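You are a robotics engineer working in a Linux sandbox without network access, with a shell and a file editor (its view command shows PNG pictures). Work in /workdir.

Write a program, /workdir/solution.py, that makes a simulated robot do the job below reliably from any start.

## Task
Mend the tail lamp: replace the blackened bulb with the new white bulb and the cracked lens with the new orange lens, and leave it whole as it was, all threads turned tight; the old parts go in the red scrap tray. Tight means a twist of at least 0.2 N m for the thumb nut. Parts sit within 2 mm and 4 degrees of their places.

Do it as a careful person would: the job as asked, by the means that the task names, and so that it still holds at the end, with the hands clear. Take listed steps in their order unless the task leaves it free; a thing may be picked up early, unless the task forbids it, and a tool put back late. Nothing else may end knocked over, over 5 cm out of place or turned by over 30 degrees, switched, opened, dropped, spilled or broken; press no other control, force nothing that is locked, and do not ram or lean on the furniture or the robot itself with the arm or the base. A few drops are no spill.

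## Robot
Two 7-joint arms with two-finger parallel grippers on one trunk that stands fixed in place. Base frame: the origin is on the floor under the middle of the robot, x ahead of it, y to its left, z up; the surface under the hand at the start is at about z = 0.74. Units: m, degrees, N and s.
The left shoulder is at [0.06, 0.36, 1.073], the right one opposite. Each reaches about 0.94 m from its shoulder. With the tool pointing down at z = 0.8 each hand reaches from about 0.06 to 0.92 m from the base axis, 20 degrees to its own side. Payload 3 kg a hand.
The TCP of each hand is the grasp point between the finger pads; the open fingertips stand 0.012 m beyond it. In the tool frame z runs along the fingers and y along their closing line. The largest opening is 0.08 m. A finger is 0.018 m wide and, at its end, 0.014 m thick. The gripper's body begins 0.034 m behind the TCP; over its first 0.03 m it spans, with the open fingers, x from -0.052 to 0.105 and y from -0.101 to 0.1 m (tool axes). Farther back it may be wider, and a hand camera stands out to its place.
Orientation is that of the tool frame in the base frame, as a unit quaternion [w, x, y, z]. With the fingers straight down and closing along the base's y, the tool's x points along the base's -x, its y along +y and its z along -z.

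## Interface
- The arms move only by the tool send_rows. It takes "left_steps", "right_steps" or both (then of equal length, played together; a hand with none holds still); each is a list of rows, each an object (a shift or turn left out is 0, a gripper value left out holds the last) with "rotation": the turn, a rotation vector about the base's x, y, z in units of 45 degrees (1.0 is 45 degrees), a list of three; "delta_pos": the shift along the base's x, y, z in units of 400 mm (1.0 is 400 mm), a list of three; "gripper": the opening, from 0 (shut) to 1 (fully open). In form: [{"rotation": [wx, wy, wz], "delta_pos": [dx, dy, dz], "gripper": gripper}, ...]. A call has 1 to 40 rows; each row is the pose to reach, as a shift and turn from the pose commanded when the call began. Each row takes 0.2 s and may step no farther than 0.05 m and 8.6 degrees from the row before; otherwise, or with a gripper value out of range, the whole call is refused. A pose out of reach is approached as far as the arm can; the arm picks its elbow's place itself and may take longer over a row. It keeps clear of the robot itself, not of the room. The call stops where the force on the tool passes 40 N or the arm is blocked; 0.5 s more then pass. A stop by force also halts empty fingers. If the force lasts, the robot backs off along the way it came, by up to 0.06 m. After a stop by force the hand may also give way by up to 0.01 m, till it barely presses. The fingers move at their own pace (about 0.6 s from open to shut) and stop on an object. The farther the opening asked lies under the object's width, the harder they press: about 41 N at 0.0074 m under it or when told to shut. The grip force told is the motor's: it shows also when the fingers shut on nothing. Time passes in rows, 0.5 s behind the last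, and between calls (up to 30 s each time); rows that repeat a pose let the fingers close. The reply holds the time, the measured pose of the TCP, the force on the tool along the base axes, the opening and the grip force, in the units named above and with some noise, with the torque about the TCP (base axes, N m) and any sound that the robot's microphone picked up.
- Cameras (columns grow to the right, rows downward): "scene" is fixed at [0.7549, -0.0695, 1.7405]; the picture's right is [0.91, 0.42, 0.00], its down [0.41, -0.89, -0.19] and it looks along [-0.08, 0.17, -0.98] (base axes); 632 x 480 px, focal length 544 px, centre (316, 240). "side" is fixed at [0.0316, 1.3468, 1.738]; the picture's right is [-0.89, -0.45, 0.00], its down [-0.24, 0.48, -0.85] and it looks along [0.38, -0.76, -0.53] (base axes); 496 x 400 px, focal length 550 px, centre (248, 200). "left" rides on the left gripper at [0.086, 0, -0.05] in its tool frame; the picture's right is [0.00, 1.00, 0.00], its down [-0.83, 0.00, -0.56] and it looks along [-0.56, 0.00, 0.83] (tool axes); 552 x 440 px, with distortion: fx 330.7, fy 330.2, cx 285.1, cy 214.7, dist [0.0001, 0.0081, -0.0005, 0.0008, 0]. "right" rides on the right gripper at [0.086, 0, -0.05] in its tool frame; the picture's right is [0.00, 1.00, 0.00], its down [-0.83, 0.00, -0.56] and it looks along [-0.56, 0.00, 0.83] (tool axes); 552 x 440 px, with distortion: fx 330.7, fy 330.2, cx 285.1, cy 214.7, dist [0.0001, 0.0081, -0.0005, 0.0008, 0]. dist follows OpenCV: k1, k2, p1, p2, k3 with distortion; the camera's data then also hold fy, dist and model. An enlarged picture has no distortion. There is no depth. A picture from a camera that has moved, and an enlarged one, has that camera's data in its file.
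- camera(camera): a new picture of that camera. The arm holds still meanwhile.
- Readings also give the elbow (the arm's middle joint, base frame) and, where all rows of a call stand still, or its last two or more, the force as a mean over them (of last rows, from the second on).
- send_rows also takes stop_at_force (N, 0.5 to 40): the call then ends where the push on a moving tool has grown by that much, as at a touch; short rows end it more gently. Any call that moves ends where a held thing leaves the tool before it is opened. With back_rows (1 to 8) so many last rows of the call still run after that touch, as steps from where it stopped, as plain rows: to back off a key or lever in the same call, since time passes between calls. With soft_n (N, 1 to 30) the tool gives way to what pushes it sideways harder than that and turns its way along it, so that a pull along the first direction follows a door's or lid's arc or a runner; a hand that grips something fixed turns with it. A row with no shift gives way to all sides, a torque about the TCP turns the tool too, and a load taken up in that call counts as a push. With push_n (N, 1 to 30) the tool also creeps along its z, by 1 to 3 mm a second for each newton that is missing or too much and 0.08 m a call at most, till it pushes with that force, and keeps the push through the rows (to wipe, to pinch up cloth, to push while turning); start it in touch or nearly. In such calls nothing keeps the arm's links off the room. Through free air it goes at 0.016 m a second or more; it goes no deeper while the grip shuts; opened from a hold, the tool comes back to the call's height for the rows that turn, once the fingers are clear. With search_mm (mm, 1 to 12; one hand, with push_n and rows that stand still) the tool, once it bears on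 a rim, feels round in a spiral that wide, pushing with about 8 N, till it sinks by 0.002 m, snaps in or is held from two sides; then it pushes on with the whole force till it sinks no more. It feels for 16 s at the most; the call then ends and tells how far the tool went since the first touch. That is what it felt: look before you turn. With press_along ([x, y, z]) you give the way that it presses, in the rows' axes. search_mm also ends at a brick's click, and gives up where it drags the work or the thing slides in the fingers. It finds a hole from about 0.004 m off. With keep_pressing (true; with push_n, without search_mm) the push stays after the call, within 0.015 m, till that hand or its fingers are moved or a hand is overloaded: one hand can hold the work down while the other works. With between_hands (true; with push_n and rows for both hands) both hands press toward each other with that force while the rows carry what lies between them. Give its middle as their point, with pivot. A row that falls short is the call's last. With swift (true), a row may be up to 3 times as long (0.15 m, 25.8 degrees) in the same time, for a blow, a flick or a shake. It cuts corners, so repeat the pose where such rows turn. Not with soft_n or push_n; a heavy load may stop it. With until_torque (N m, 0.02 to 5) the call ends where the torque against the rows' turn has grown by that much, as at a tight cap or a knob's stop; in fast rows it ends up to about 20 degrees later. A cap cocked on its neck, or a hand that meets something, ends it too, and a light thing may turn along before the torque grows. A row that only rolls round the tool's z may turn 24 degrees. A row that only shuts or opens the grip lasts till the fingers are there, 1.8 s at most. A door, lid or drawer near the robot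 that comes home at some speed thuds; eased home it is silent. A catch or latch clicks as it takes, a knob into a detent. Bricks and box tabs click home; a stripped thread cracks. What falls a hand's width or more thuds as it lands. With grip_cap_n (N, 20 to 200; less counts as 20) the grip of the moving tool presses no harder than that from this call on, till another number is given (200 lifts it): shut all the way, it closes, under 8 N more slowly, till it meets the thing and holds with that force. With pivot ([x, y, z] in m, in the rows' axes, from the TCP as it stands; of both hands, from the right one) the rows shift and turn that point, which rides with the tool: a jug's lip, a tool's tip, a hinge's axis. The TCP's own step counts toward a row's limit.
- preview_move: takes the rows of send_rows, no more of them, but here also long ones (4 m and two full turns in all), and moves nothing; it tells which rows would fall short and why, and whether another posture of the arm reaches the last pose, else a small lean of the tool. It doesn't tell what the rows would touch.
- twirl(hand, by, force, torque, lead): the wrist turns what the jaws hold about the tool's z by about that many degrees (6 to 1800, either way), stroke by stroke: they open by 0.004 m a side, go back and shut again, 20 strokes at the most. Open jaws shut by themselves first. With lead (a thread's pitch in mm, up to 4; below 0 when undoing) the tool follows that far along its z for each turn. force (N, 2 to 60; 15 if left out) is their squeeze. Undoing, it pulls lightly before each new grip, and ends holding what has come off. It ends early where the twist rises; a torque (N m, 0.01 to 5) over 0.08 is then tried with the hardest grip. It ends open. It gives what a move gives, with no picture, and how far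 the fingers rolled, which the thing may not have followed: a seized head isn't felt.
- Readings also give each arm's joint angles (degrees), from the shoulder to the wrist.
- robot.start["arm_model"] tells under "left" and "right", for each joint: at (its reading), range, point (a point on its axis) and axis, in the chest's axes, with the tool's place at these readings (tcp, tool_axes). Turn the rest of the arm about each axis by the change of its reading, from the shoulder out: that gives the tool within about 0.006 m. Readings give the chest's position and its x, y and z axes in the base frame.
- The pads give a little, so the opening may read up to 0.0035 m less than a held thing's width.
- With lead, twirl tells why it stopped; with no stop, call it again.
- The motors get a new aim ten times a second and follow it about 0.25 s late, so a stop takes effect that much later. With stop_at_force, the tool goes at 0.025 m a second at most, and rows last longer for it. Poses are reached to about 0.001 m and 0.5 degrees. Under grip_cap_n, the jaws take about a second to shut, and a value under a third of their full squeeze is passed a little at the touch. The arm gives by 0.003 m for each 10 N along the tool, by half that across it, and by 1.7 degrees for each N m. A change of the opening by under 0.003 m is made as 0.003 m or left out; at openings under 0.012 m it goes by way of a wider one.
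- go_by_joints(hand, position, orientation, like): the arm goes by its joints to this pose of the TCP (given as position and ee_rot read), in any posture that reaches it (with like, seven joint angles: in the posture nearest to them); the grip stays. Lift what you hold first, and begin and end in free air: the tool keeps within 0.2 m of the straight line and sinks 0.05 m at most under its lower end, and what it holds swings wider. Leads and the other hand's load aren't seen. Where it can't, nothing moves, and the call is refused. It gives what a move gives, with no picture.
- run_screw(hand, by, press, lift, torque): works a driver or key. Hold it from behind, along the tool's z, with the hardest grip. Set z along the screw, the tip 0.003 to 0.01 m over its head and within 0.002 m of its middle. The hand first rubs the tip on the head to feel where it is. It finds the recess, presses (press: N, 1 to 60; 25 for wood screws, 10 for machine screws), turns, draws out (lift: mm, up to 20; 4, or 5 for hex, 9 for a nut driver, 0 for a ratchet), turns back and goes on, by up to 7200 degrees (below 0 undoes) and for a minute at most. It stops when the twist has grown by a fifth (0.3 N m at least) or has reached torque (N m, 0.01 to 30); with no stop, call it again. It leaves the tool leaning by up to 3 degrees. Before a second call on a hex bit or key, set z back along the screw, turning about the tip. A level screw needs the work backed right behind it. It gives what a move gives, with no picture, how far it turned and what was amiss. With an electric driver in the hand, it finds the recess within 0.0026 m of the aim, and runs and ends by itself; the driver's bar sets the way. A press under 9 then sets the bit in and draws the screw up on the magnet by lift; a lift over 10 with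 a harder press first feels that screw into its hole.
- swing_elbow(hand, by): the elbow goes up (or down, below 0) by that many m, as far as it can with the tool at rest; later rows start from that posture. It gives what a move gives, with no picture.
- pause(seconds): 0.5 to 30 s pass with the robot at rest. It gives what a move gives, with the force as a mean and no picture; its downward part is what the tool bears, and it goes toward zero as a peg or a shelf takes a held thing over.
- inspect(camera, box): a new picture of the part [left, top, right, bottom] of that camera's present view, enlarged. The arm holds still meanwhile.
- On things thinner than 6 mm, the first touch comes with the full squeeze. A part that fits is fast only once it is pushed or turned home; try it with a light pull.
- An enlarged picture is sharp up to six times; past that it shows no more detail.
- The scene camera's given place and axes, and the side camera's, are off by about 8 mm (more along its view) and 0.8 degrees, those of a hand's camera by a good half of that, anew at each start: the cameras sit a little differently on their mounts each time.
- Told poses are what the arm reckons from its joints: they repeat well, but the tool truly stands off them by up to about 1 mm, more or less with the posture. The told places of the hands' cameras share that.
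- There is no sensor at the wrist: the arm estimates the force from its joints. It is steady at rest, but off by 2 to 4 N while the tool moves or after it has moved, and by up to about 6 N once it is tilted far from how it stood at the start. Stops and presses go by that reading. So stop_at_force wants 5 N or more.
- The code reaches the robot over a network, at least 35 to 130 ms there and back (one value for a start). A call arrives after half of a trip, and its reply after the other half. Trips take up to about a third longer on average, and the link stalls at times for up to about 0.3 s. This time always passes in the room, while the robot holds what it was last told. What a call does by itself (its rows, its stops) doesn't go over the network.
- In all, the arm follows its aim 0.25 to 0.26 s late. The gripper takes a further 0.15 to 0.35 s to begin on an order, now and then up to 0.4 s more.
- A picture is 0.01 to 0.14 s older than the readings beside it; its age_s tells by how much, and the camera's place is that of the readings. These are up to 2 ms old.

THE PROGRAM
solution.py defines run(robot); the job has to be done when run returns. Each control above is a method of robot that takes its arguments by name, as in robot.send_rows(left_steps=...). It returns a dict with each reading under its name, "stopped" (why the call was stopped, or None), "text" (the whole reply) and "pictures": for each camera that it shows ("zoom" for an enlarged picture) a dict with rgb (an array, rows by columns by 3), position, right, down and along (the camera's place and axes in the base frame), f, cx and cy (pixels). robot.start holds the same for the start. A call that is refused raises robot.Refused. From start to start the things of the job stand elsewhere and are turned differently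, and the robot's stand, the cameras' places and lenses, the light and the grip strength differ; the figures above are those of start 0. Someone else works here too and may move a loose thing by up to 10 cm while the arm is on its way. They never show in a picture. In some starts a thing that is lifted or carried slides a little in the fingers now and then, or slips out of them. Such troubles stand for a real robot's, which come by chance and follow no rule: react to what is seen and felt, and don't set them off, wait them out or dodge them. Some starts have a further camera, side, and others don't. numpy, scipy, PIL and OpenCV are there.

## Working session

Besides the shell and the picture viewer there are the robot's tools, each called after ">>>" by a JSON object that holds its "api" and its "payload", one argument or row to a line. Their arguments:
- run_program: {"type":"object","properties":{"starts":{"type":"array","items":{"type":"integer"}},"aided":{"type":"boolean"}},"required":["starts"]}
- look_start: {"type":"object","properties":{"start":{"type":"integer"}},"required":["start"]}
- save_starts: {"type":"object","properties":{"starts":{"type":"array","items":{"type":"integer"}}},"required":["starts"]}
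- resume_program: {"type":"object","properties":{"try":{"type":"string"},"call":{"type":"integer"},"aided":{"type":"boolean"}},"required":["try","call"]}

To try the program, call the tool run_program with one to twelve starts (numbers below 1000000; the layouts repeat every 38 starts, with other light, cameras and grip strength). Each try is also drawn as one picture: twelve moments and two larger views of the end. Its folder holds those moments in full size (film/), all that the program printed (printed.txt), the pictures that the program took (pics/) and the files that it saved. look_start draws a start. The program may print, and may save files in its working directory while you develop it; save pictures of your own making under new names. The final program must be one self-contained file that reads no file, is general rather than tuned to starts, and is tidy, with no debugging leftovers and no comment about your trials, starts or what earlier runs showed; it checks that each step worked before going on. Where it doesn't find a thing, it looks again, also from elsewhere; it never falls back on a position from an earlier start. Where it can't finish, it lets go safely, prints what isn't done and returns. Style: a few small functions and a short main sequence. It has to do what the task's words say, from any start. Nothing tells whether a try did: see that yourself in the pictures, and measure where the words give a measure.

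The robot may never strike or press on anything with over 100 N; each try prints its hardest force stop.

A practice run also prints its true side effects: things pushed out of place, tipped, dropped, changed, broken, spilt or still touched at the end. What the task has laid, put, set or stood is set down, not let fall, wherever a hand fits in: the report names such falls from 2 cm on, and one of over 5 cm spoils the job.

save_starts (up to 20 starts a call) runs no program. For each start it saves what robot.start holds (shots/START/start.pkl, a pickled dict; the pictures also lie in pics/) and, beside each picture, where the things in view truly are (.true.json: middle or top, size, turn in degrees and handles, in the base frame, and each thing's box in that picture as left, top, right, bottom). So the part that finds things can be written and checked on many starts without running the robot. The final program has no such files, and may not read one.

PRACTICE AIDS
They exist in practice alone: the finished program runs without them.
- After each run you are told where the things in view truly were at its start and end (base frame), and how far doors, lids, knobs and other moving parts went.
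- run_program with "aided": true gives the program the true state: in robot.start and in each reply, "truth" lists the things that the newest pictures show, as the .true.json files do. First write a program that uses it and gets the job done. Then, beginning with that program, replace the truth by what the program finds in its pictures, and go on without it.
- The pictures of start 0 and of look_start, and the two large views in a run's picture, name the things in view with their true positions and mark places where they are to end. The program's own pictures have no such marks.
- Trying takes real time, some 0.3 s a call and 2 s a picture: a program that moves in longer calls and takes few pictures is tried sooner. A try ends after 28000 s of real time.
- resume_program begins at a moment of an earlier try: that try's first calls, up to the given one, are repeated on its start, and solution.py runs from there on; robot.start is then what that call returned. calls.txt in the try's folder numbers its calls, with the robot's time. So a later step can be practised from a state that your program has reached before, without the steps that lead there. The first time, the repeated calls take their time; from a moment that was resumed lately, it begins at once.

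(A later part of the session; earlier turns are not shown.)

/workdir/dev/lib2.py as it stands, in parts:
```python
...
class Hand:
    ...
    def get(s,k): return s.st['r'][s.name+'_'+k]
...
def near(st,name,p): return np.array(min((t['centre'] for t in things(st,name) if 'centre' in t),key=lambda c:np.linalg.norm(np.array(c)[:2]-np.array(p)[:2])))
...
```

View /workdir/tmp/m.png

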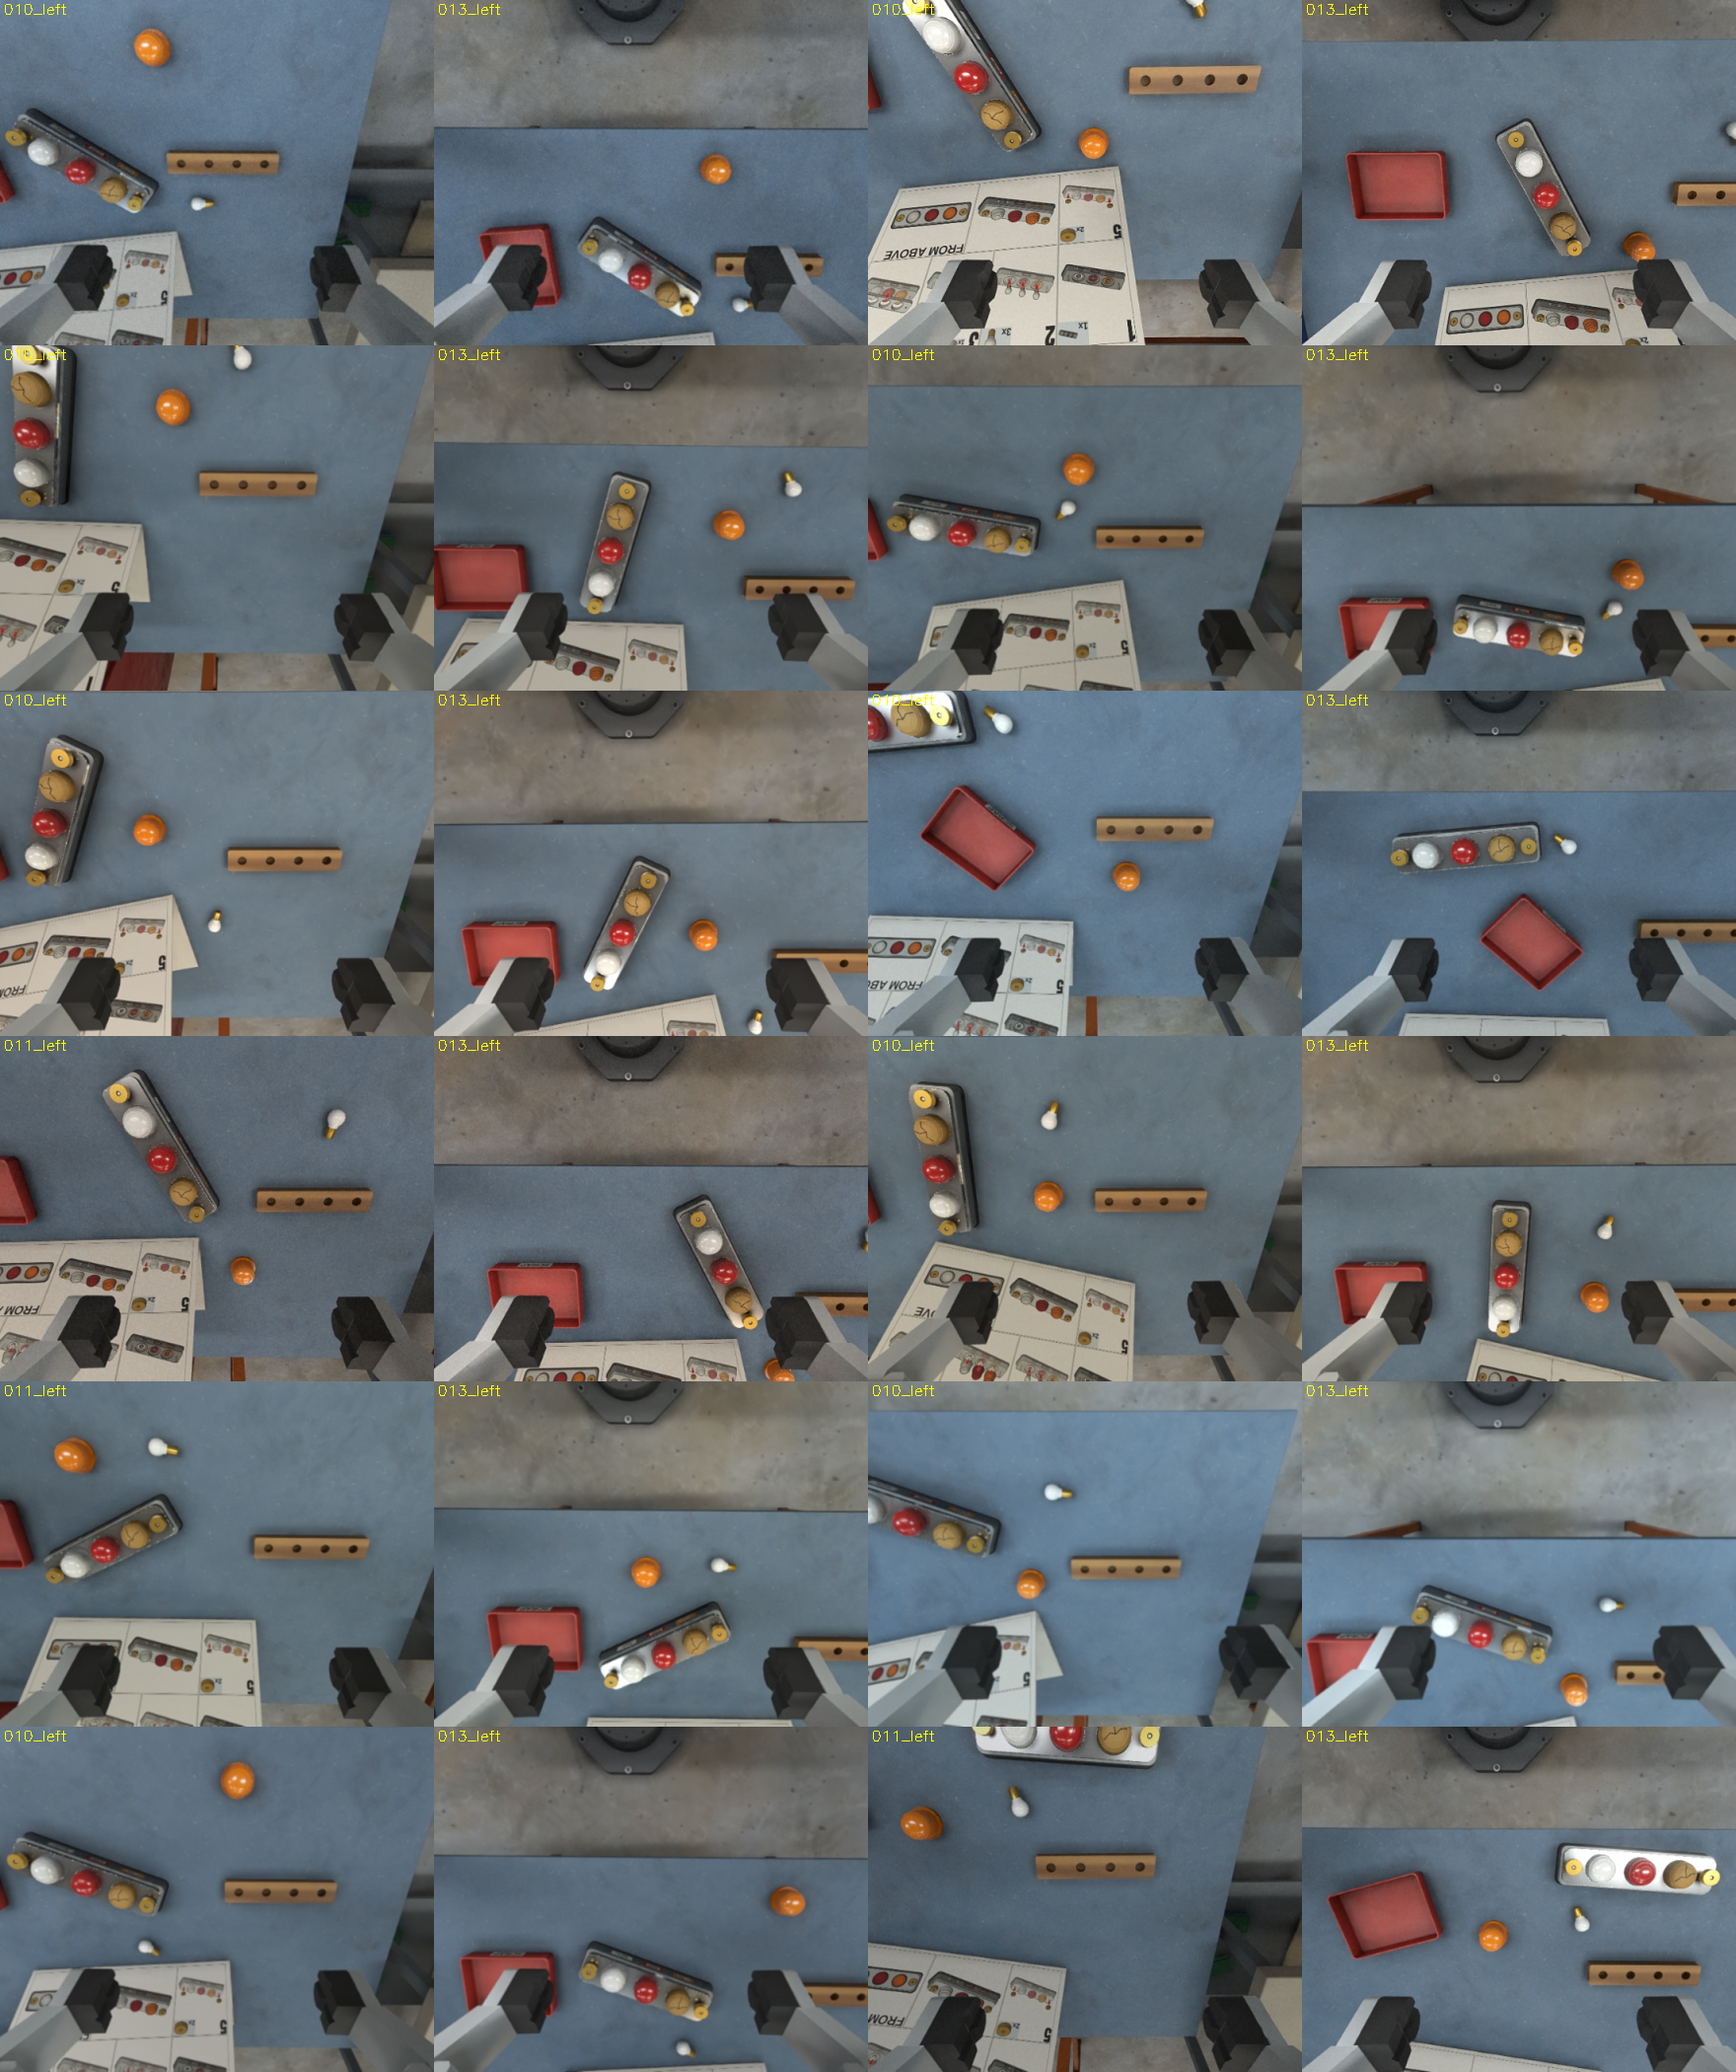

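```bash
cd /workdir; cat > tmp/ds.py <<'E'
import json,glob,numpy as np,cv2,os
from scipy.spatial.transform import Rotation as Rot
STARTS=(2,3,8,13,15,17,18,20,23,27,31,36)
def pic(f):
    j=json.load(open(f[:-4]+'.json')); p={k:(np.array(v) if isinstance(v,list) else v) for k,v in j.items()}
    p['rgb']=cv2.imread(f)[:,:,::-1].copy(); p['file']=f; return p
def load(s,run='017'):
    d=f'/workdir/runs/{run}_start{s}'; log=json.load(open(d+'/log.json'))
    g=sorted(x for x in glob.glob(d+'/pics/*.png') if '/000_' not in x)
    assert len(g)==len(log)
    T={}
    for f,l in zip(g,log):
        l['pic']=pic(f)
        for t in l['truth']:
            if 'centre' in t: T[t['name']+(str(t['centre']) if 'nut' in t['name'] else '')]=t
    return log,T
E
cat runs/017_start2/pics/010_left.json | tr -d ' \n'; echo; python3 - <<'E'
import sys; sys.path.insert(0,'tmp')
from ds import *
import matplotlib; matplotlib.use('Agg'); import matplotlib.pyplot as plt
E
python3 - <<'E'
import sys; sys.path.insert(0,'tmp')
from ds import *
np.set_printoptions(precision=2,suppress=True,linewidth=200)
pts={}
for s in STARTS:
    log,T=load(s); ref={}
    for l in log:
        p=l['pic']; im=p['rgb'].astype(float)
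        if l['hand'] not in ref:
            c=im[100:300,100:450].reshape(-1,3); r=np.log((c[:,2]+4)/(c[:,0]+4)); ref[l['hand']]=np.median(c[r>np.percentile(r,60)],0)
            print(s,l['hand'],ref[l['hand']],p['f'],p['cx'],p['cy'],p['dist'],im.shape)
        n=im/ref[l['hand']]*np.array([85,110,140.])
        R=np.array([p['right'],p['down'],p['along']])
        def col(P,k=1):
            q=R@(np.array(P)-p['position']); u,v=q[:2]/q[2]*p['f']+[p['cx'],p['cy']]
            if q[2]>0 and 10<u<540 and 10<v<300: return np.median(n[int(v)-k:int(v)+k+1,int(u)-k:int(u)+k+1].reshape(-1,3),0)
        for name,t in T.items():
            P=np.array(t['centre'])
            if 'block' not in name and 'body' not in name and 'bezel' not in name or 'block' in name:
                c=col(P,5 if 'lens' in name else 3)
                if c is not None: pts.setdefault(name.split('[')[0],[]).append(c)
for k,v in pts.items():
    v=np.array(v); hsv=cv2.cvtColor((v[None]/255).astype(np.float32),cv2.COLOR_RGB2HSV)[0]
    print(k,len(v),'H',np.percentile((hsv[:,0]+60)%360-60,[3,25,50,75,97]),'S',np.percentile(hsv[:,1],[3,25,50,75,97]),'V',np.percentile(hsv[:,2],[3,50,97]))
E
```

```text
{"position":[0.6035,0.3297,1.185],"right":[-0.0035,1.0,0.0056],"down":[0.9124,0.0009,0.4093],"along":[0.4093,0.0065,-0.9123],"f":330.7,"cx":285.1,"cy":214.7,"fy":330.2,"dist":[0.0001,0.0081,-0.0005,0.0008,0],"model":"radial","age_s":0.052}
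2 left [ 85. 105. 124.] 330.7 285.1 214.7 [ 0.    0.01 -0.    0.    0.  ] (440, 552, 3)
2 right [ 92. 111. 130.] 330.7 285.1 214.7 [ 0.    0.01 -0.    0.    0.  ] (440, 552, 3)
3 left [104. 123. 137.] 330.7 285.1 214.7 [ 0.    0.01 -0.    0.    0.  ] (440, 552, 3)
3 right [ 89. 103. 115.] 330.7 285.1 214.7 [ 0.    0.01 -0.    0.    0.  ] (440, 552, 3)
8 left [ 92. 109. 120.] 330.7 285.1 214.7 [ 0.    0.01 -0.    0.    0.  ] (440, 552, 3)
8 right [102. 117. 129.] 330.7 285.1 214.7 [ 0.    0.01 -0.    0.    0.  ] (440, 552, 3)
13 left [100. 118. 129.] 330.7 285.1 214.7 [ 0.    0.01 -0.    0.    0.  ] (440, 552, 3)
13 right [ 80.  96. 108.] 330.7 285.1 214.7 [ 0.    0.01 -0.    0.    0.  ] (440, 552, 3)
15 left [107. 121. 132.] 330.7 285.1 214.7 [ 0.    0.01 -0.    0.    0.  ] (440, 552, 3)
15 right [113. 131. 147.] 330.7 285.1 214.7 [ 0.    0.01 -0.    0.    0.  ] (440, 552, 3)
17 left [ 89. 113. 134.] 330.7 285.1 214.7 [ 0.    0.01 -0.    0.    0.  ] (440, 552, 3)
17 right [ 88. 106. 121.] 330.7 285.1 214.7 [ 0.    0.01 -0.    0.    0.  ] (440, 552, 3)
18 left [ 94. 107. 118.] 330.7 285.1 214.7 [ 0.    0.01 -0.    0.    0.  ] (440, 552, 3)
18 right [ 85. 104. 115.] 330.7 285.1 214.7 [ 0.    0.01 -0.    0.    0.  ] (440, 552, 3)
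20 left [ 95. 109. 118.] 330.7 285.1 214.7 [ 0.    0.01 -0.    0.    0.  ] (440, 552, 3)
20 right [ 94. 116. 132.] 330.7 285.1 214.7 [ 0.    0.01 -0.    0.    0.  ] (440, 552, 3)
23 left [ 96. 114. 126.] 330.7 285.1 214.7 [ 0.    0.01 -0.    0.    0.  ] (440, 552, 3)
23 right [ 90. 111. 128.] 330.7 285.1 214.7 [ 0.    0.01 -0.    0.    0.  ] (440, 552, 3)
27 left [ 98. 125. 147.] 330.7 285.1 214.7 [ 0.    0.01 -0.    0.    0.  ] (440, 552, 3)
27 right [ 97. 113. 126.] 330.7 285.1 214.7 [ 0.    0.01 -0.    0.    0.  ] (440, 552, 3)
31 left [107. 127. 145.] 330.7 285.1 214.7 [ 0.    0.01 -0.    0.    0.  ] (440, 552, 3)
31 right [ 98. 119. 138.] 330.7 285.1 214.7 [ 0.    0.01 -0.    0.    0.  ] (440, 552, 3)
36 left [ 94. 113. 129.] 330.7 285.1 214.7 [ 0.    0.01 -0.    0.    0.  ] (440, 552, 3)
36 right [103. 119. 133.] 330.7 285.1 214.7 [ 0.    0.01 -0.    0.    0.  ] (440, 552, 3)
orange lens 68 H [26.92 28.72 29.64 30.78 31.81] S [0.68 0.73 0.76 0.8  0.84] V [0.4  0.67 0.82]
red lens 124 H [-6.62 -2.76 -1.8  -0.89  0.35] S [0.47 0.63 0.68 0.74 0.79] V [0.36 0.54 0.65]
white lens 132 H [206.16 208.73 210.04 211.9  214.1 ] S [0.13 0.15 0.16 0.16 0.18] V [0.59 0.82 1.01]
white bulb 70 H [ 45.57 207.71 209.75 211.64 215.41] S [0.06 0.14 0.16 0.17 0.28] V [0.39 0.73 0.94]
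thumb nut 216 H [43.82 45.53 46.92 48.64 82.56] S [0.21 0.5  0.56 0.59 0.63] V [0.31 0.6  0.91]
cracked lens 123 H [36.55 38.96 39.71 40.76 42.54] S [0.36 0.39 0.41 0.43 0.48] V [0.32 0.51 0.62]
red scrap tray 39 H [-4.01 -1.86 -1.22 -0.59  0.69] S [0.44 0.46 0.47 0.48 0.49] V [0.46 0.57 0.67]
drilled block 26 H [28.36 30.04 32.34 34.34 35.76] S [0.29 0.35 0.37 0.37 0.39] V [0.43 0.51 0.59]Traceback (most recent call last):
  File "<stdin>", line 3, in <module>
ModuleNotFoundError: No module named 'matplotlib'
```

```bash
cd /workdir; cat > dev/p1.py <<'E'
"""Mends the tail lamp: new bulb and new lens in, the old ones into the scrap tray."""
from dataclasses import dataclass, field

import cv2
import numpy as np
from scipy import ndimage
from scipy.spatial.transform import Rotation

UP = np.array([0.0, 0.0, 1.0])
TABLE = 0.74
TABLE_RGB = np.array([96.0, 114.0, 130.0])


# ---------------------------------------------------------------- geometry

def unit(degrees):
    return np.array([np.cos(np.radians(degrees)), np.sin(np.radians(degrees)), 0.0])


def heading(vector):
    return np.degrees(np.arctan2(vector[1], vector[0]))


def wrap(degrees):
    return (degrees + 180) % 360 - 180


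def at(point, z):
    return np.array([point[0], point[1], z])


def apart(a, b):
    return np.hypot(a[0] - b[0], a[1] - b[1])


def turn(yaw, tilt=(0, 0, 0)):
    """A turn about the vertical, then a tilt (a level rotation vector), both in degrees."""
    return Rotation.from_rotvec(tilt, degrees=True) * Rotation.from_euler("z", yaw, degrees=True)


def placed(points, pose):
    """Points of a thing at its pose: x, y, z of its foot, yaw, tilt about x and about y."""
    return turn(pose[3], [*pose[4:], 0]).apply(points) + pose[:3]


def pose_at(point, yaw=0.0):
    return np.array([*point[:3], yaw, 0.0, 0.0])


def ring(radius, z, x=0.0, count=32):
    angles = np.linspace(0, 2 * np.pi, count, endpoint=False)
    return np.c_[x + radius * np.cos(angles), radius * np.sin(angles), np.full(count, z)]


def disc(radius, z, x=0.0):
    return np.vstack([ring(radius, z, x, 12), ring(radius * 0.6, z, x, 8)])


def lathe(profile, x=0.0):
    return np.vstack([ring(radius, z, x) for radius, z in profile])


def slab(length, width, corner, *heights):
    arc = ring(corner, 0.0, count=16) @ turn(11.25).as_matrix()
    rim = arc + np.sign(arc) * [length / 2 - corner, width / 2 - corner, 0]
    return np.vstack([rim + z * UP for z in heights])


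def grid(xs, ys, zs):
    return np.stack(np.meshgrid(xs, ys, zs, indexing="ij"), -1).reshape(-1, 3)


def frame(length, width, z):
    xs, ys = np.linspace(-length / 2, length / 2, 9), np.linspace(-width / 2, width / 2, 5)
    return np.vstack([grid(xs, ys[[0, -1]], [z]), grid(xs[[0, -1]], ys[1:-1], [z])])


# ---------------------------------------------------------------- seeing

def finger_solids(opening):
    """Both fingers as convex pieces in the tool frame."""
    sections = [(0.0125, -0.001, 0.0150), (-0.011, -0.001, 0.0165), (-0.012, 0.004, 0.0185), (-0.045, 0.012, 0.034)]
    cuts = [grid([-0.0105, 0.0105], [opening / 2 + inner, opening / 2 + outer], [z]) for z, inner, outer in sections]
    return [np.vstack(cuts[k:k + 2]) * [1, side, 1] for side in (1, -1) for k in (0, 2)]


def colour_masks(rgb):
    hue, saturation, value = cv2.split(cv2.cvtColor(rgb / 255, cv2.COLOR_RGB2HSV))
    hue = wrap(hue)
    blueness = (rgb[..., 2] - rgb[..., 0]) / (rgb[..., 2] + rgb[..., 0] + 8)
    table = (blueness > 0.07) & (blueness < 0.27) & (abs(hue + 152) < 25) & (value > 0.16)
    warm = (hue > 17) & (hue < 65) & (saturation > 0.33)
    red = (abs(hue) < 15) & (saturation > 0.35)
    return {"table": table, "thing": ~table, "warm": warm, "cool": ~warm, "red": red, "not red": ~red,
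            "orange": warm & (hue < 36) & (saturation > 0.6), "brass": warm & (hue > 37),
            "pale": (saturation < 0.17) & (value > 0.36) & ~table, "dark": (value < 0.3) & ~table}


class View:
    """One picture of a hand's camera, undistorted and balanced on the table's colour."""

    def __init__(self, hand, picture):
        self.hand, self.tool, self.tcp = hand, hand.rot, hand.pos
        self.axes = np.array([picture["right"], picture["down"], picture["along"]], float)
        self.place = np.array(picture["position"], float)
        self.focal = np.array([picture["f"], picture.get("fy", picture["f"])])
        self.centre = np.array([picture["cx"], picture["cy"]])
        matrix = np.vstack([np.c_[np.diag(self.focal), self.centre], UP])
        rgb = cv2.undistort(np.float32(picture["rgb"]), matrix, np.array(picture.get("dist", [0.0] * 5)))
        if hand.gain is None:
            hand.gain = table_gain(rgb)
        rgb = cv2.GaussianBlur(np.float32(rgb * hand.gain), (0, 0), 0.8)
        self.shades = rgb @ np.float32([[0.2, 1, 0], [0.2, -1, 1], [0.2, 0, -1]])
        clear = np.zeros(rgb.shape[:2], np.uint8)
        clear[4:-4, 4:-4] = 1
        for solid in finger_solids(hand.opening):
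            corners = self.pixels(self.tool.apply(solid) + self.tcp)
            cv2.fillConvexPoly(clear, cv2.convexHull(np.int32(corners)), 0)
        margin = 5 if hand.mount.any() else 35
        self.clear = cv2.erode(clear, np.ones((margin, margin), np.uint8), borderValue=1) > 0
        self.colours = {name: mask & self.clear for name, mask in colour_masks(rgb).items()}

    def pixels(self, points, mount=None):
        mount = self.hand.mount if mount is None else mount
        axes = Rotation.from_rotvec(mount[3:], degrees=True).as_matrix()
        local = ((points - self.place) @ self.axes.T - mount[:3]) @ axes
        return local[..., :2] / np.maximum(local[..., 2:], 0.005) * self.focal + self.centre

    def index(self, pixels):
        last = np.array(self.clear.shape[::-1]) - 1
        columns, rows = np.moveaxis(np.clip(np.rint(pixels), 0, last).astype(int), -1, 0)
        return rows, columns


def table_gain(rgb):
    middle = rgb[100:300, 100:450].reshape(-1, 3)
    blueness = (middle[:, 2] + 4) / (middle[:, 0] + 4)
    return TABLE_RGB / np.median(middle[blueness >= np.percentile(blueness, 50)], 0)


def share(views, colour, points):
    """How much of each set of points (last two axes) shows this colour; hidden points count little."""
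    hits = seen = 0
    for view in views:
        index = view.index(view.pixels(points))
        hits, seen = hits + view.colours[colour][index].sum(-1), seen + view.clear[index].sum(-1)
    return hits / np.maximum(seen, 0.6 * points.shape[-2])
E
cat > tmp/off.py <<'E'
import sys; sys.path.insert(0,'/workdir/tmp')
from ds import *
np.set_printoptions(precision=4,suppress=True,linewidth=200)
class FH:
    def __init__(s): s.gain=None; s.mount=np.zeros(6)
def views(M,s,run='017',mounts=None):
    log,T=load(s,run); H={'left':FH(),'right':FH()}
    for l in log:
        h=H[l['hand']]
        if mounts: h.mount=np.array(mounts[l['hand']])
        h.rot=Rot.from_quat(l['quat']); h.pos=np.array(l['pos']); h.opening=l['w']
        l['view']=M.View(h,l['pic'])
    return log,T,H
def mod(*files):
    import types; m=types.ModuleType('m'); sys.modules['m']=m
    exec(compile('\n'.join(open('/workdir/dev/'+f).read() for f in files),'m','exec'),m.__dict__); return m
def sheet(ims,cols,w=None,out='/workdir/tmp/m.png'):
    h0,w0=ims[0].shape[:2]; w=w or w0
    o=[cv2.resize(np.uint8(np.clip(i,0,255)),(w,int(h0*w/w0)),interpolation=cv2.INTER_AREA)[:,:,::-1] for i in ims]
    while len(o)%cols: o.append(o[0]*0)
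    cv2.imwrite(out,np.vstack([np.hstack(o[i:i+cols]) for i in range(0,len(o),cols)]))
E
python3 - <<'E'
import sys; sys.path.insert(0,'tmp')
from off import *
M=mod('p1.py'); ims=[]
for s,ks in ((3,(3,6)),(15,(4,9)),(18,(2,11)),(27,(0,14)),(36,(4,7)),(20,(3,12))):
    log,T,H=views(M,s)
    for k in ks:
        v=log[k]['view']; im=log[k]['pic']['rgb']*v.hand.gain; o=im*0.5
        for n,c in (('table',(0,0,200)),('warm',(150,100,50)),('red',(255,0,0)),('orange',(255,140,0)),('brass',(255,255,0)),('pale',(255,255,255)),('dark',(0,90,0))): o[v.colours[n]]=c
        o[~v.clear]=im[~v.clear]; ims.append(o)
sheet(ims,4,440)
E
```

```text
(no output)
```

View /workdir/tmp/m.png

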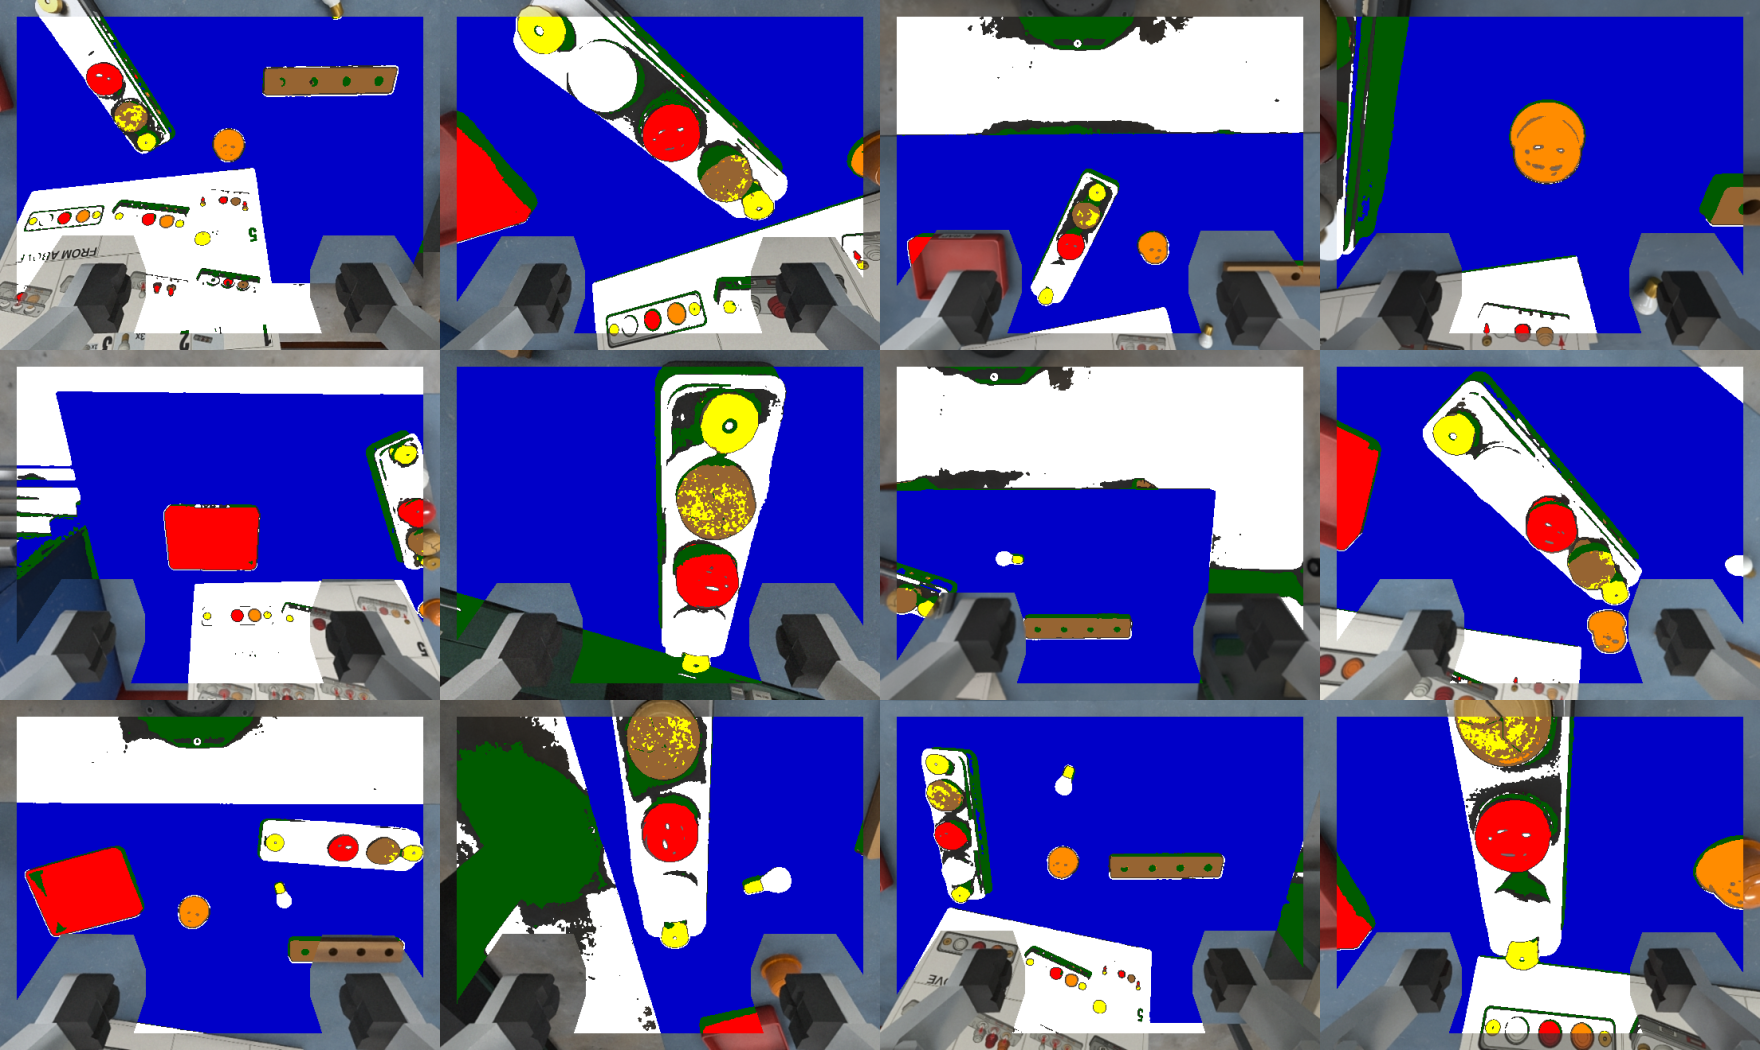

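```bash
cd /workdir; cat > dev/p2.py <<'E'


@dataclass
class Shape:
    """How a thing looks: colour marks to find it by, convex solids with a layer to fit it by."""
    marks: list
    solids: list = field(default_factory=list)
    yaws: tuple = (0.0,)
    least: float = 0.45


def find(views, shape, near=None, radius=0.15, z=TABLE, yaws=None):
    """The pose at which the shape's marks best match the pictures, or None."""
    low, high = ([0.3, -0.5], [1.05, 0.75]) if near is None else (near[:2] - radius, near[:2] + radius)
    spots = grid(*(np.arange(a, b, 0.003) for a, b in zip(low, high)), [z])
    for view_colour, points in shape.marks[:1]:
        spots = spots[share(views, view_colour, spots[:, None] + points[-1:]) > 0]
        first = share(views, view_colour, spots[:, None] + points)
    best, pose = shape.least, None
    for yaw in shape.yaws if yaws is None else yaws:
        left, score = spots, first
        for colour, points in shape.marks[1:]:
            left, score = left[score > best], score[score > best]
            score = score * share(views, colour, left[:, None] + turn(yaw).apply(points))
        if len(left) and score.max() > best:
            best, top = score.max(), left[score.argmax()]
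            pose = pose_at(left[(score > 0.95 * best) & (np.linalg.norm(left - top, axis=1) < 0.03)].mean(0), yaw)
    return pose, best


def outline(view, solids, pose, mount):
    """Points on the visible outlines of the solids, and the outlines' normals in the picture."""
    hulls = []
    for points, layer in solids:
        pixels = view.pixels(placed(points, pose), mount)
        order = cv2.convexHull(np.float32(pixels), returnPoints=False)[:, 0]
        hulls.append((points[order], pixels[order], layer))
    found, normals = [], []
    for points, pixels, layer in hulls:
        sides = np.roll(pixels, -1, 0) - pixels
        lengths = np.linalg.norm(sides, axis=1) + 1e-9
        ends = np.r_[0, np.cumsum(lengths)]
        stations = np.interp(np.arange(0, ends[-1], max(4, ends[-1] / 400)), ends, np.arange(len(ends)))
        k, part = stations.astype(int), stations[:, None] % 1
        samples = points[k] + part * (np.roll(points, -1, 0) - points)[k]
        spots = view.pixels(placed(samples, pose), mount)
        keep = view.clear[view.index(spots)]
        for other_points, other, other_layer in hulls:
            if other_points is not points and other_layer >= layer:
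                keep &= ~covered(other, spots)
        found.append(samples[keep])
        normals.append((sides[:, ::-1] * [1, -1] / lengths[:, None])[k][keep])
    return np.vstack(found), np.vstack(normals)


def covered(hull, spots, margin=2.0):
    sides = np.roll(hull, -1, 0) - hull
    outward = sides[:, ::-1] * [1, -1] / (np.linalg.norm(sides, axis=1, keepdims=True) + 1e-9)
    return (spots @ outward.T - (hull * outward).sum(1) < margin).all(1)


def edges(view, spots, normals, reach):
    """The clearest colour edge within reach pixels along each normal, and how clear it is."""
    steps = np.arange(-reach - 1, reach + 1.1, 0.5)
    lines = np.float32(spots[:, None] + normals[:, None] * steps[:, None])
    shades = cv2.remap(view.shades, lines[..., 0], lines[..., 1], cv2.INTER_LINEAR, borderMode=cv2.BORDER_REPLICATE)
    slope = np.linalg.norm(shades[:, 2:] - shades[:, :-2], axis=2) * view.clear[view.index(lines[:, 1:-1])]
    before, middle, after, steps = slope[:, :-2], slope[:, 1:-1], slope[:, 2:], steps[2:-2]
    peaks = middle * (middle >= before) * (middle > after) * (before * after > 0)
    pick = np.arange(len(spots)), (peaks * np.exp(-(steps / reach) ** 2)).argmax(1)
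    offset = steps[pick[1]] + 0.25 * (after - before)[pick] / np.maximum((2 * middle - before - after)[pick], 1e-3)
    return spots + normals * np.clip(offset, -reach, reach)[:, None], np.clip((peaks[pick] - 1.5) / 5, 0, 1)


def fit(views, solids, pose, slack, mount_slack=(0,) * 6, reaches=(12, 8, 5, 3, 2, 2)):
    """Moves the pose, and the camera's mount if allowed, till the outlines lie on edges.

    Returns the pose, the mount and the share of the outline that found an edge."""
    start = np.r_[pose, views[0].hand.mount]
    slack = np.r_[slack, mount_slack]
    basis = np.diag(slack)[slack > 0]
    moved, matched = np.zeros(len(basis)), 0.0
    for reach in reaches:
        now, pairs = start + moved @ basis, []
        for view in views:
            points, normals = outline(view, solids, now[:6], now[6:])
            if len(points):
                pairs.append((view, points, normals,
                              *edges(view, view.pixels(placed(points, now[:6]), now[6:]), normals, reach)))
        if sum(len(pair[1]) for pair in pairs) < 12:
            break
        clarity = np.concatenate([pair[4] for pair in pairs])

        def misses(change):
            state = start + change @ basis
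            return np.concatenate([((view.pixels(placed(points, state[:6]), state[6:]) - found) * normals).sum(1)
                                   for view, points, normals, found, _ in pairs])

        miss = misses(moved)
        slopes = np.array([misses(moved + 0.01 * step) - miss for step in np.eye(len(basis))]).T / 0.01
        step = np.zeros(len(basis))
        for _ in range(6):
            weights = 0.2 * clarity / (1 + ((miss + slopes @ step) / (0.35 * reach)) ** 2)
            step = -np.linalg.solve(slopes.T * weights @ slopes + np.eye(len(basis)), slopes.T * weights @ miss + moved)
        moved = moved + step
        matched = np.mean((abs(miss + slopes @ step) < 1.2) & (clarity > 0.3))
    result = start + moved @ basis
    return result[:6], result[6:], matched
E
cat > tmp/geo.py <<'E'
from off import *
M=mod('p1.py','p2.py')
G=dict(fl=0.25,fw=0.068,fc=0.010,bl=0.24,bw=0.057,bc=0.010,nr=0.013,nx=0.106,lx=0.0625,r0=0.022,r1=0.022,r2=0.020,r3=0.016,r4=0.010,z1=0.024,z2=0.032,z3=0.037,z4=0.04,zf=0.028,zb=0.038,zn=0.053)
def lensp(G,z0,zlow): return [(G['r0'],zlow)]+[(G['r%d'%i],z0+G['z%d'%i]) for i in (1,2,3,4)]
def solids(G):
    return [(M.slab(G['fl'],G['fw'],G['fc'],G['zf']),0),(M.slab(G['bl'],G['bw'],G['bc'],G['zb']),1)]+[(M.lathe(lensp(G,0.022,G['zb']),k*G['lx']),2) for k in (-1,0,1)]+[(M.lathe([(G['nr'],G['zb']),(G['nr'],G['zn'])],k*G['nx']),2) for k in (-1,1)]
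def draw(v,rgb,S,pose,mount,sc=2,crop=True):
    K=np.vstack([np.c_[np.diag(v.focal),v.centre],[0,0,1]])
    im=cv2.undistort(rgb['rgb'],K,rgb['dist']); im=cv2.resize(im,None,fx=sc,fy=sc,interpolation=cv2.INTER_CUBIC)
    P,n=M.outline(v,S,pose,mount); q=(v.pixels(M.placed(P,pose),mount)+0.5)*sc-0.5
    for a in q: cv2.circle(im,(int(a[0]*16),int(a[1]*16)),10,(0,255,0),-1,cv2.LINE_AA,4)
    return im
if __name__=='__main__':
    ims=[]; import time
    for s in STARTS:
        log,T,H=views(M,s); t=T['tail lamp body']
        for h in ('left','right'):
            ls=[l for l in log if l['tag']=='calib' and l['hand']==h]; V=[l['view'] for l in ls]
            pose=M.pose_at(M.at(t['centre'],0.74),t['yaw']); t0=time.time()
            p,m,q=M.fit(V,solids(G)[2:],pose,[.005,.005,0,3,0,0],[.004]*3+[.5]*3,reaches=(20,16,12,8,5,3))
            p,m,q=M.fit(V,solids(G),p,[.005,.005,0,3,0,0],[.004]*3+[.5]*3) if H[h].__setattr__('mount',m) is None else 0
            print(s,h,(p-pose)[:2]*1000,round(p[3]-pose[3],2),m[:3]*1000,m[3:].round(2),round(q,2),round(time.time()-t0,1))
            if s==3 and h=='left': ims=[draw(l['view'],l['pic'],solids(G),p,m) for l in ls]
    sheet(ims,2,900)
E
cd tmp; python3 geo.py
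```

```text
2 left [0.1771 0.2022] 0.38 [ 5.922   0.644  -4.6591] [-0.5  -0.06 -0.17] 0.59 0.1Traceback (most recent call last):
  File "/workdir/tmp/geo.py", line 21, in <module>
    p,m,q=M.fit(V,solids(G),p,[.005,.005,0,3,0,0],[.004]*3+[.5]*3) if H[h].__setattr__('mount',m) is None else 0
          ~~~~~^^^^^^^^^^^^^^^^^^^^^^^^^^^^^^^^^^^^^^^^^^^^^^^^^^^
  File "m", line 234, in fit
  File "m", line 193, in outline
IndexError: index 16 is out of bounds for axis 0 with size 16
```

View /workdir/tmp/m.png

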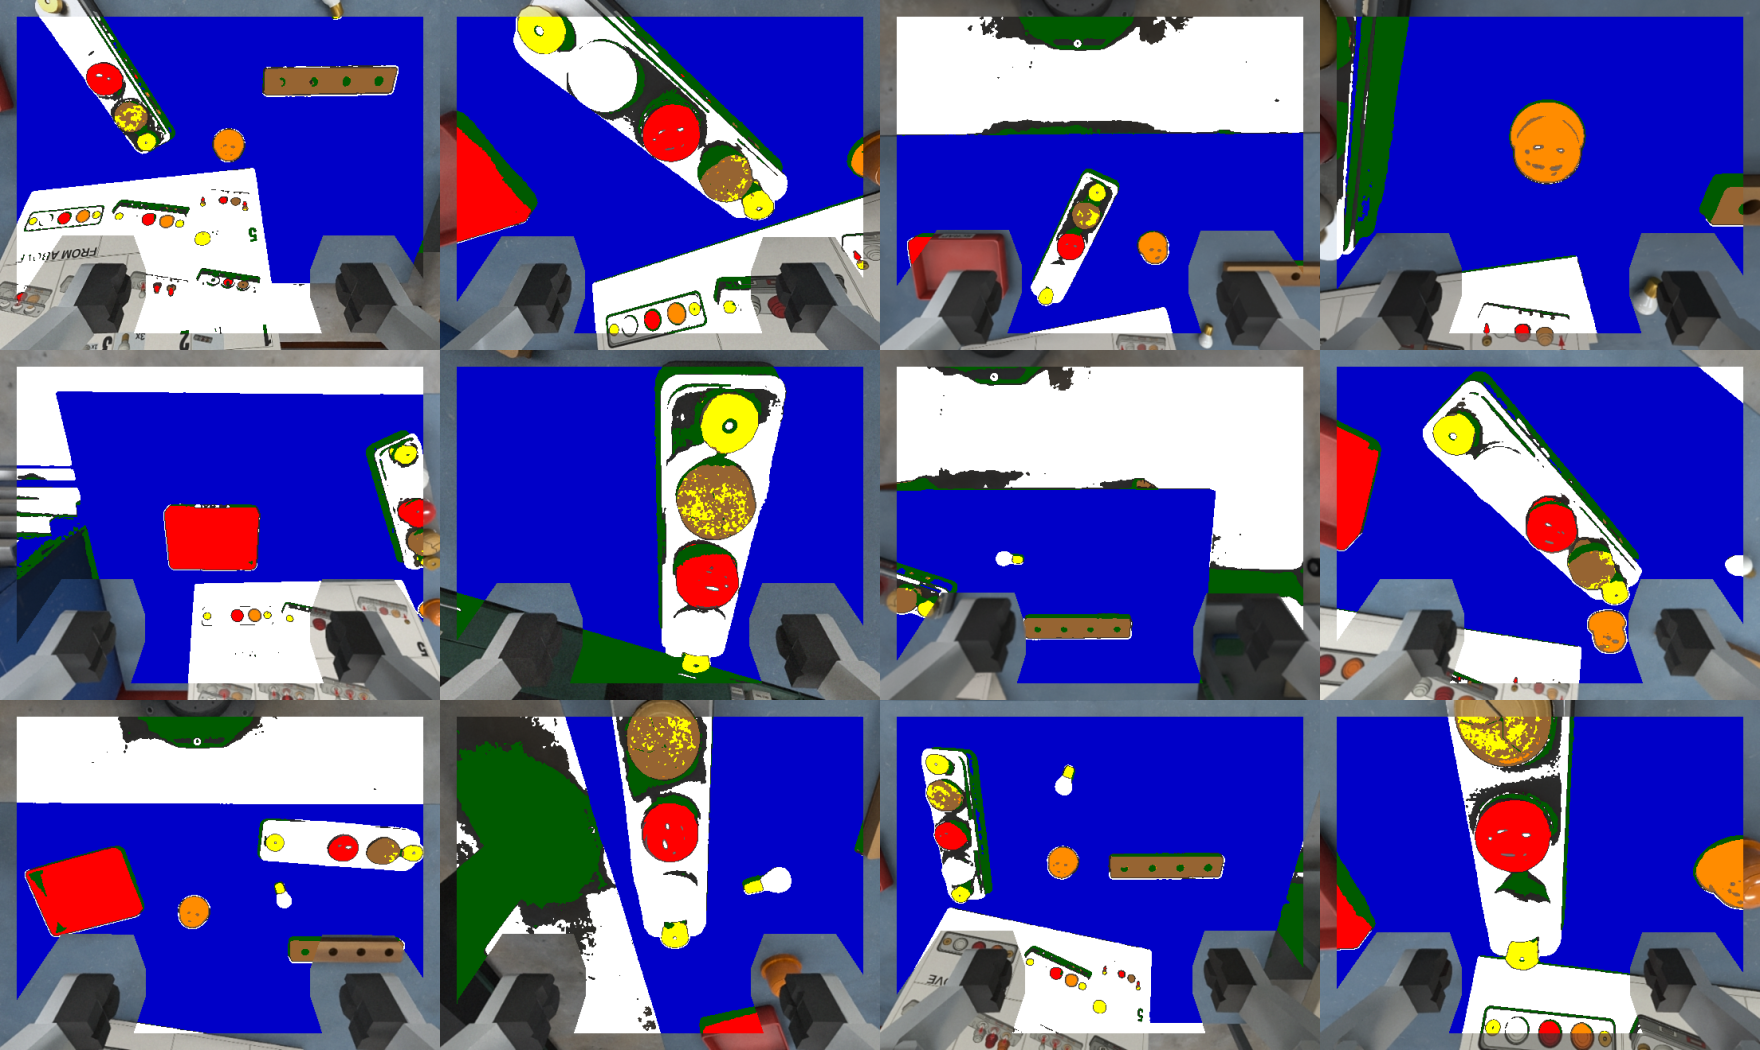

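```bash
cd /workdir; sed -i 's/np.arange(0, ends\[-1\], max/np.arange(0, ends[-1] - 0.01, max/' dev/p2.py; cd tmp; python3 geo.py
```

```text
2 left [0.1533 0.1982] 0.38 [ 5.9427  0.7539 -4.6863] [-0.48 -0.06 -0.17] 0.59 0.1
2 right [ 0.9944 -0.9943] 0.1 [-0.2852 -2.1309  1.0006] [ 0.95 -0.08 -0.03] 0.61 0.1
3 left [-1.3595  0.2604] -0.02 [-2.1965 -1.765  -1.6371] [0.3  0.02 0.05] 0.67 0.1
3 right [ 0.2009 -0.6587] -0.47 [-1.1944  2.6239  5.5595] [-0.25 -0.1  -0.07] 0.62 0.1
8 left [ 1.0748 -0.7887] -0.61 [-4.1018  0.4436 -1.5762] [-0.32  0.11  0.13] 0.61 0.1
8 right [1.1196 0.5725] 0.29 [ 4.8413 -1.901   0.7638] [0.14 0.25 0.1 ] 0.63 0.1
13 left [ 0.8655 -0.8943] 0.71 [-1.8769 -5.0129 -5.5177] [ 0.1  -0.34 -0.13] 0.61 0.1
13 right [ 2.9182 -0.4207] -0.0 [ 1.6405  1.2022 -0.931 ] [ 0.54  0.   -0.15] 0.64 0.1
15 left [ 0.6838 -0.7609] 0.72 [ 0.9763 -3.3768  2.6649] [ 0.23 -0.49 -0.48] 0.55 0.1
15 right [-1.7208  0.7717] 0.68 [ 3.3021 -0.466   1.3066] [-0.73 -0.07 -0.17] 0.63 0.1
17 left [-0.6369 -0.7597] 0.25 [-2.7234 -1.0286 -7.353 ] [-0.45 -0.03  0.03] 0.66 0.1
17 right [ 0.1863 -0.1421] 0.04 [-0.4499 -2.8793  2.0296] [-0.44 -0.13 -0.08] 0.63 0.2
18 left [-0.3804 -0.6777] -0.29 [-0.2865 -2.4549  4.0178] [-0.42 -0.18 -0.09] 0.71 0.1
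18 right [0.3363 1.0952] -0.5 [ 3.8752 -0.3964  0.257 ] [ 0.11 -0.15 -0.18] 0.65 0.1
20 left [0.696  0.5741] -0.06 [ 0.3169  0.0082 -7.9548] [-0.28 -0.01  0.04] 0.61 0.1
20 right [-0.2409 -0.7755] -0.55 [-0.7976 -1.326  -3.1402] [-0.39  0.08  0.  ] 0.54 0.1
23 left [-1.0019 -1.4092] -0.19 [-0.7574 -3.2876  3.3716] [-0.38  0.08 -0.05] 0.6 0.1
23 right [1.1445 0.1442] 1.01 [ 1.9021  1.8204 -0.3662] [ 0.64 -0.18 -0.14] 0.64 0.1
27 left [-0.4502 -0.6293] 0.71 [-6.1815  8.8514  5.8636] [ 0.22 -0.13  0.11] 0.57 0.1
27 right [0.6474 1.1953] 0.87 [-2.9352 -3.53   -3.6781] [-0.31 -0.02  0.08] 0.52 0.1
31 left [ 1.7878 -0.2161] -0.43 [ 3.1178  1.955  -6.8276] [-0.06  0.08 -0.06] 0.58 0.1
31 right [0.7367 0.6747] -0.09 [-1.1755 -1.3256  1.7124] [0.37 0.25 0.31] 0.59 0.1
36 left [-0.9762 -0.0826] 0.15 [-0.5924 -3.6615  5.448 ] [-0.12  0.04 -0.  ] 0.61 0.1
36 right [ 0.0229 -1.2572] -0.2 [ 0.9159 -0.8193 -4.7479] [-0.09  0.21  0.02] 0.59 0.1
```

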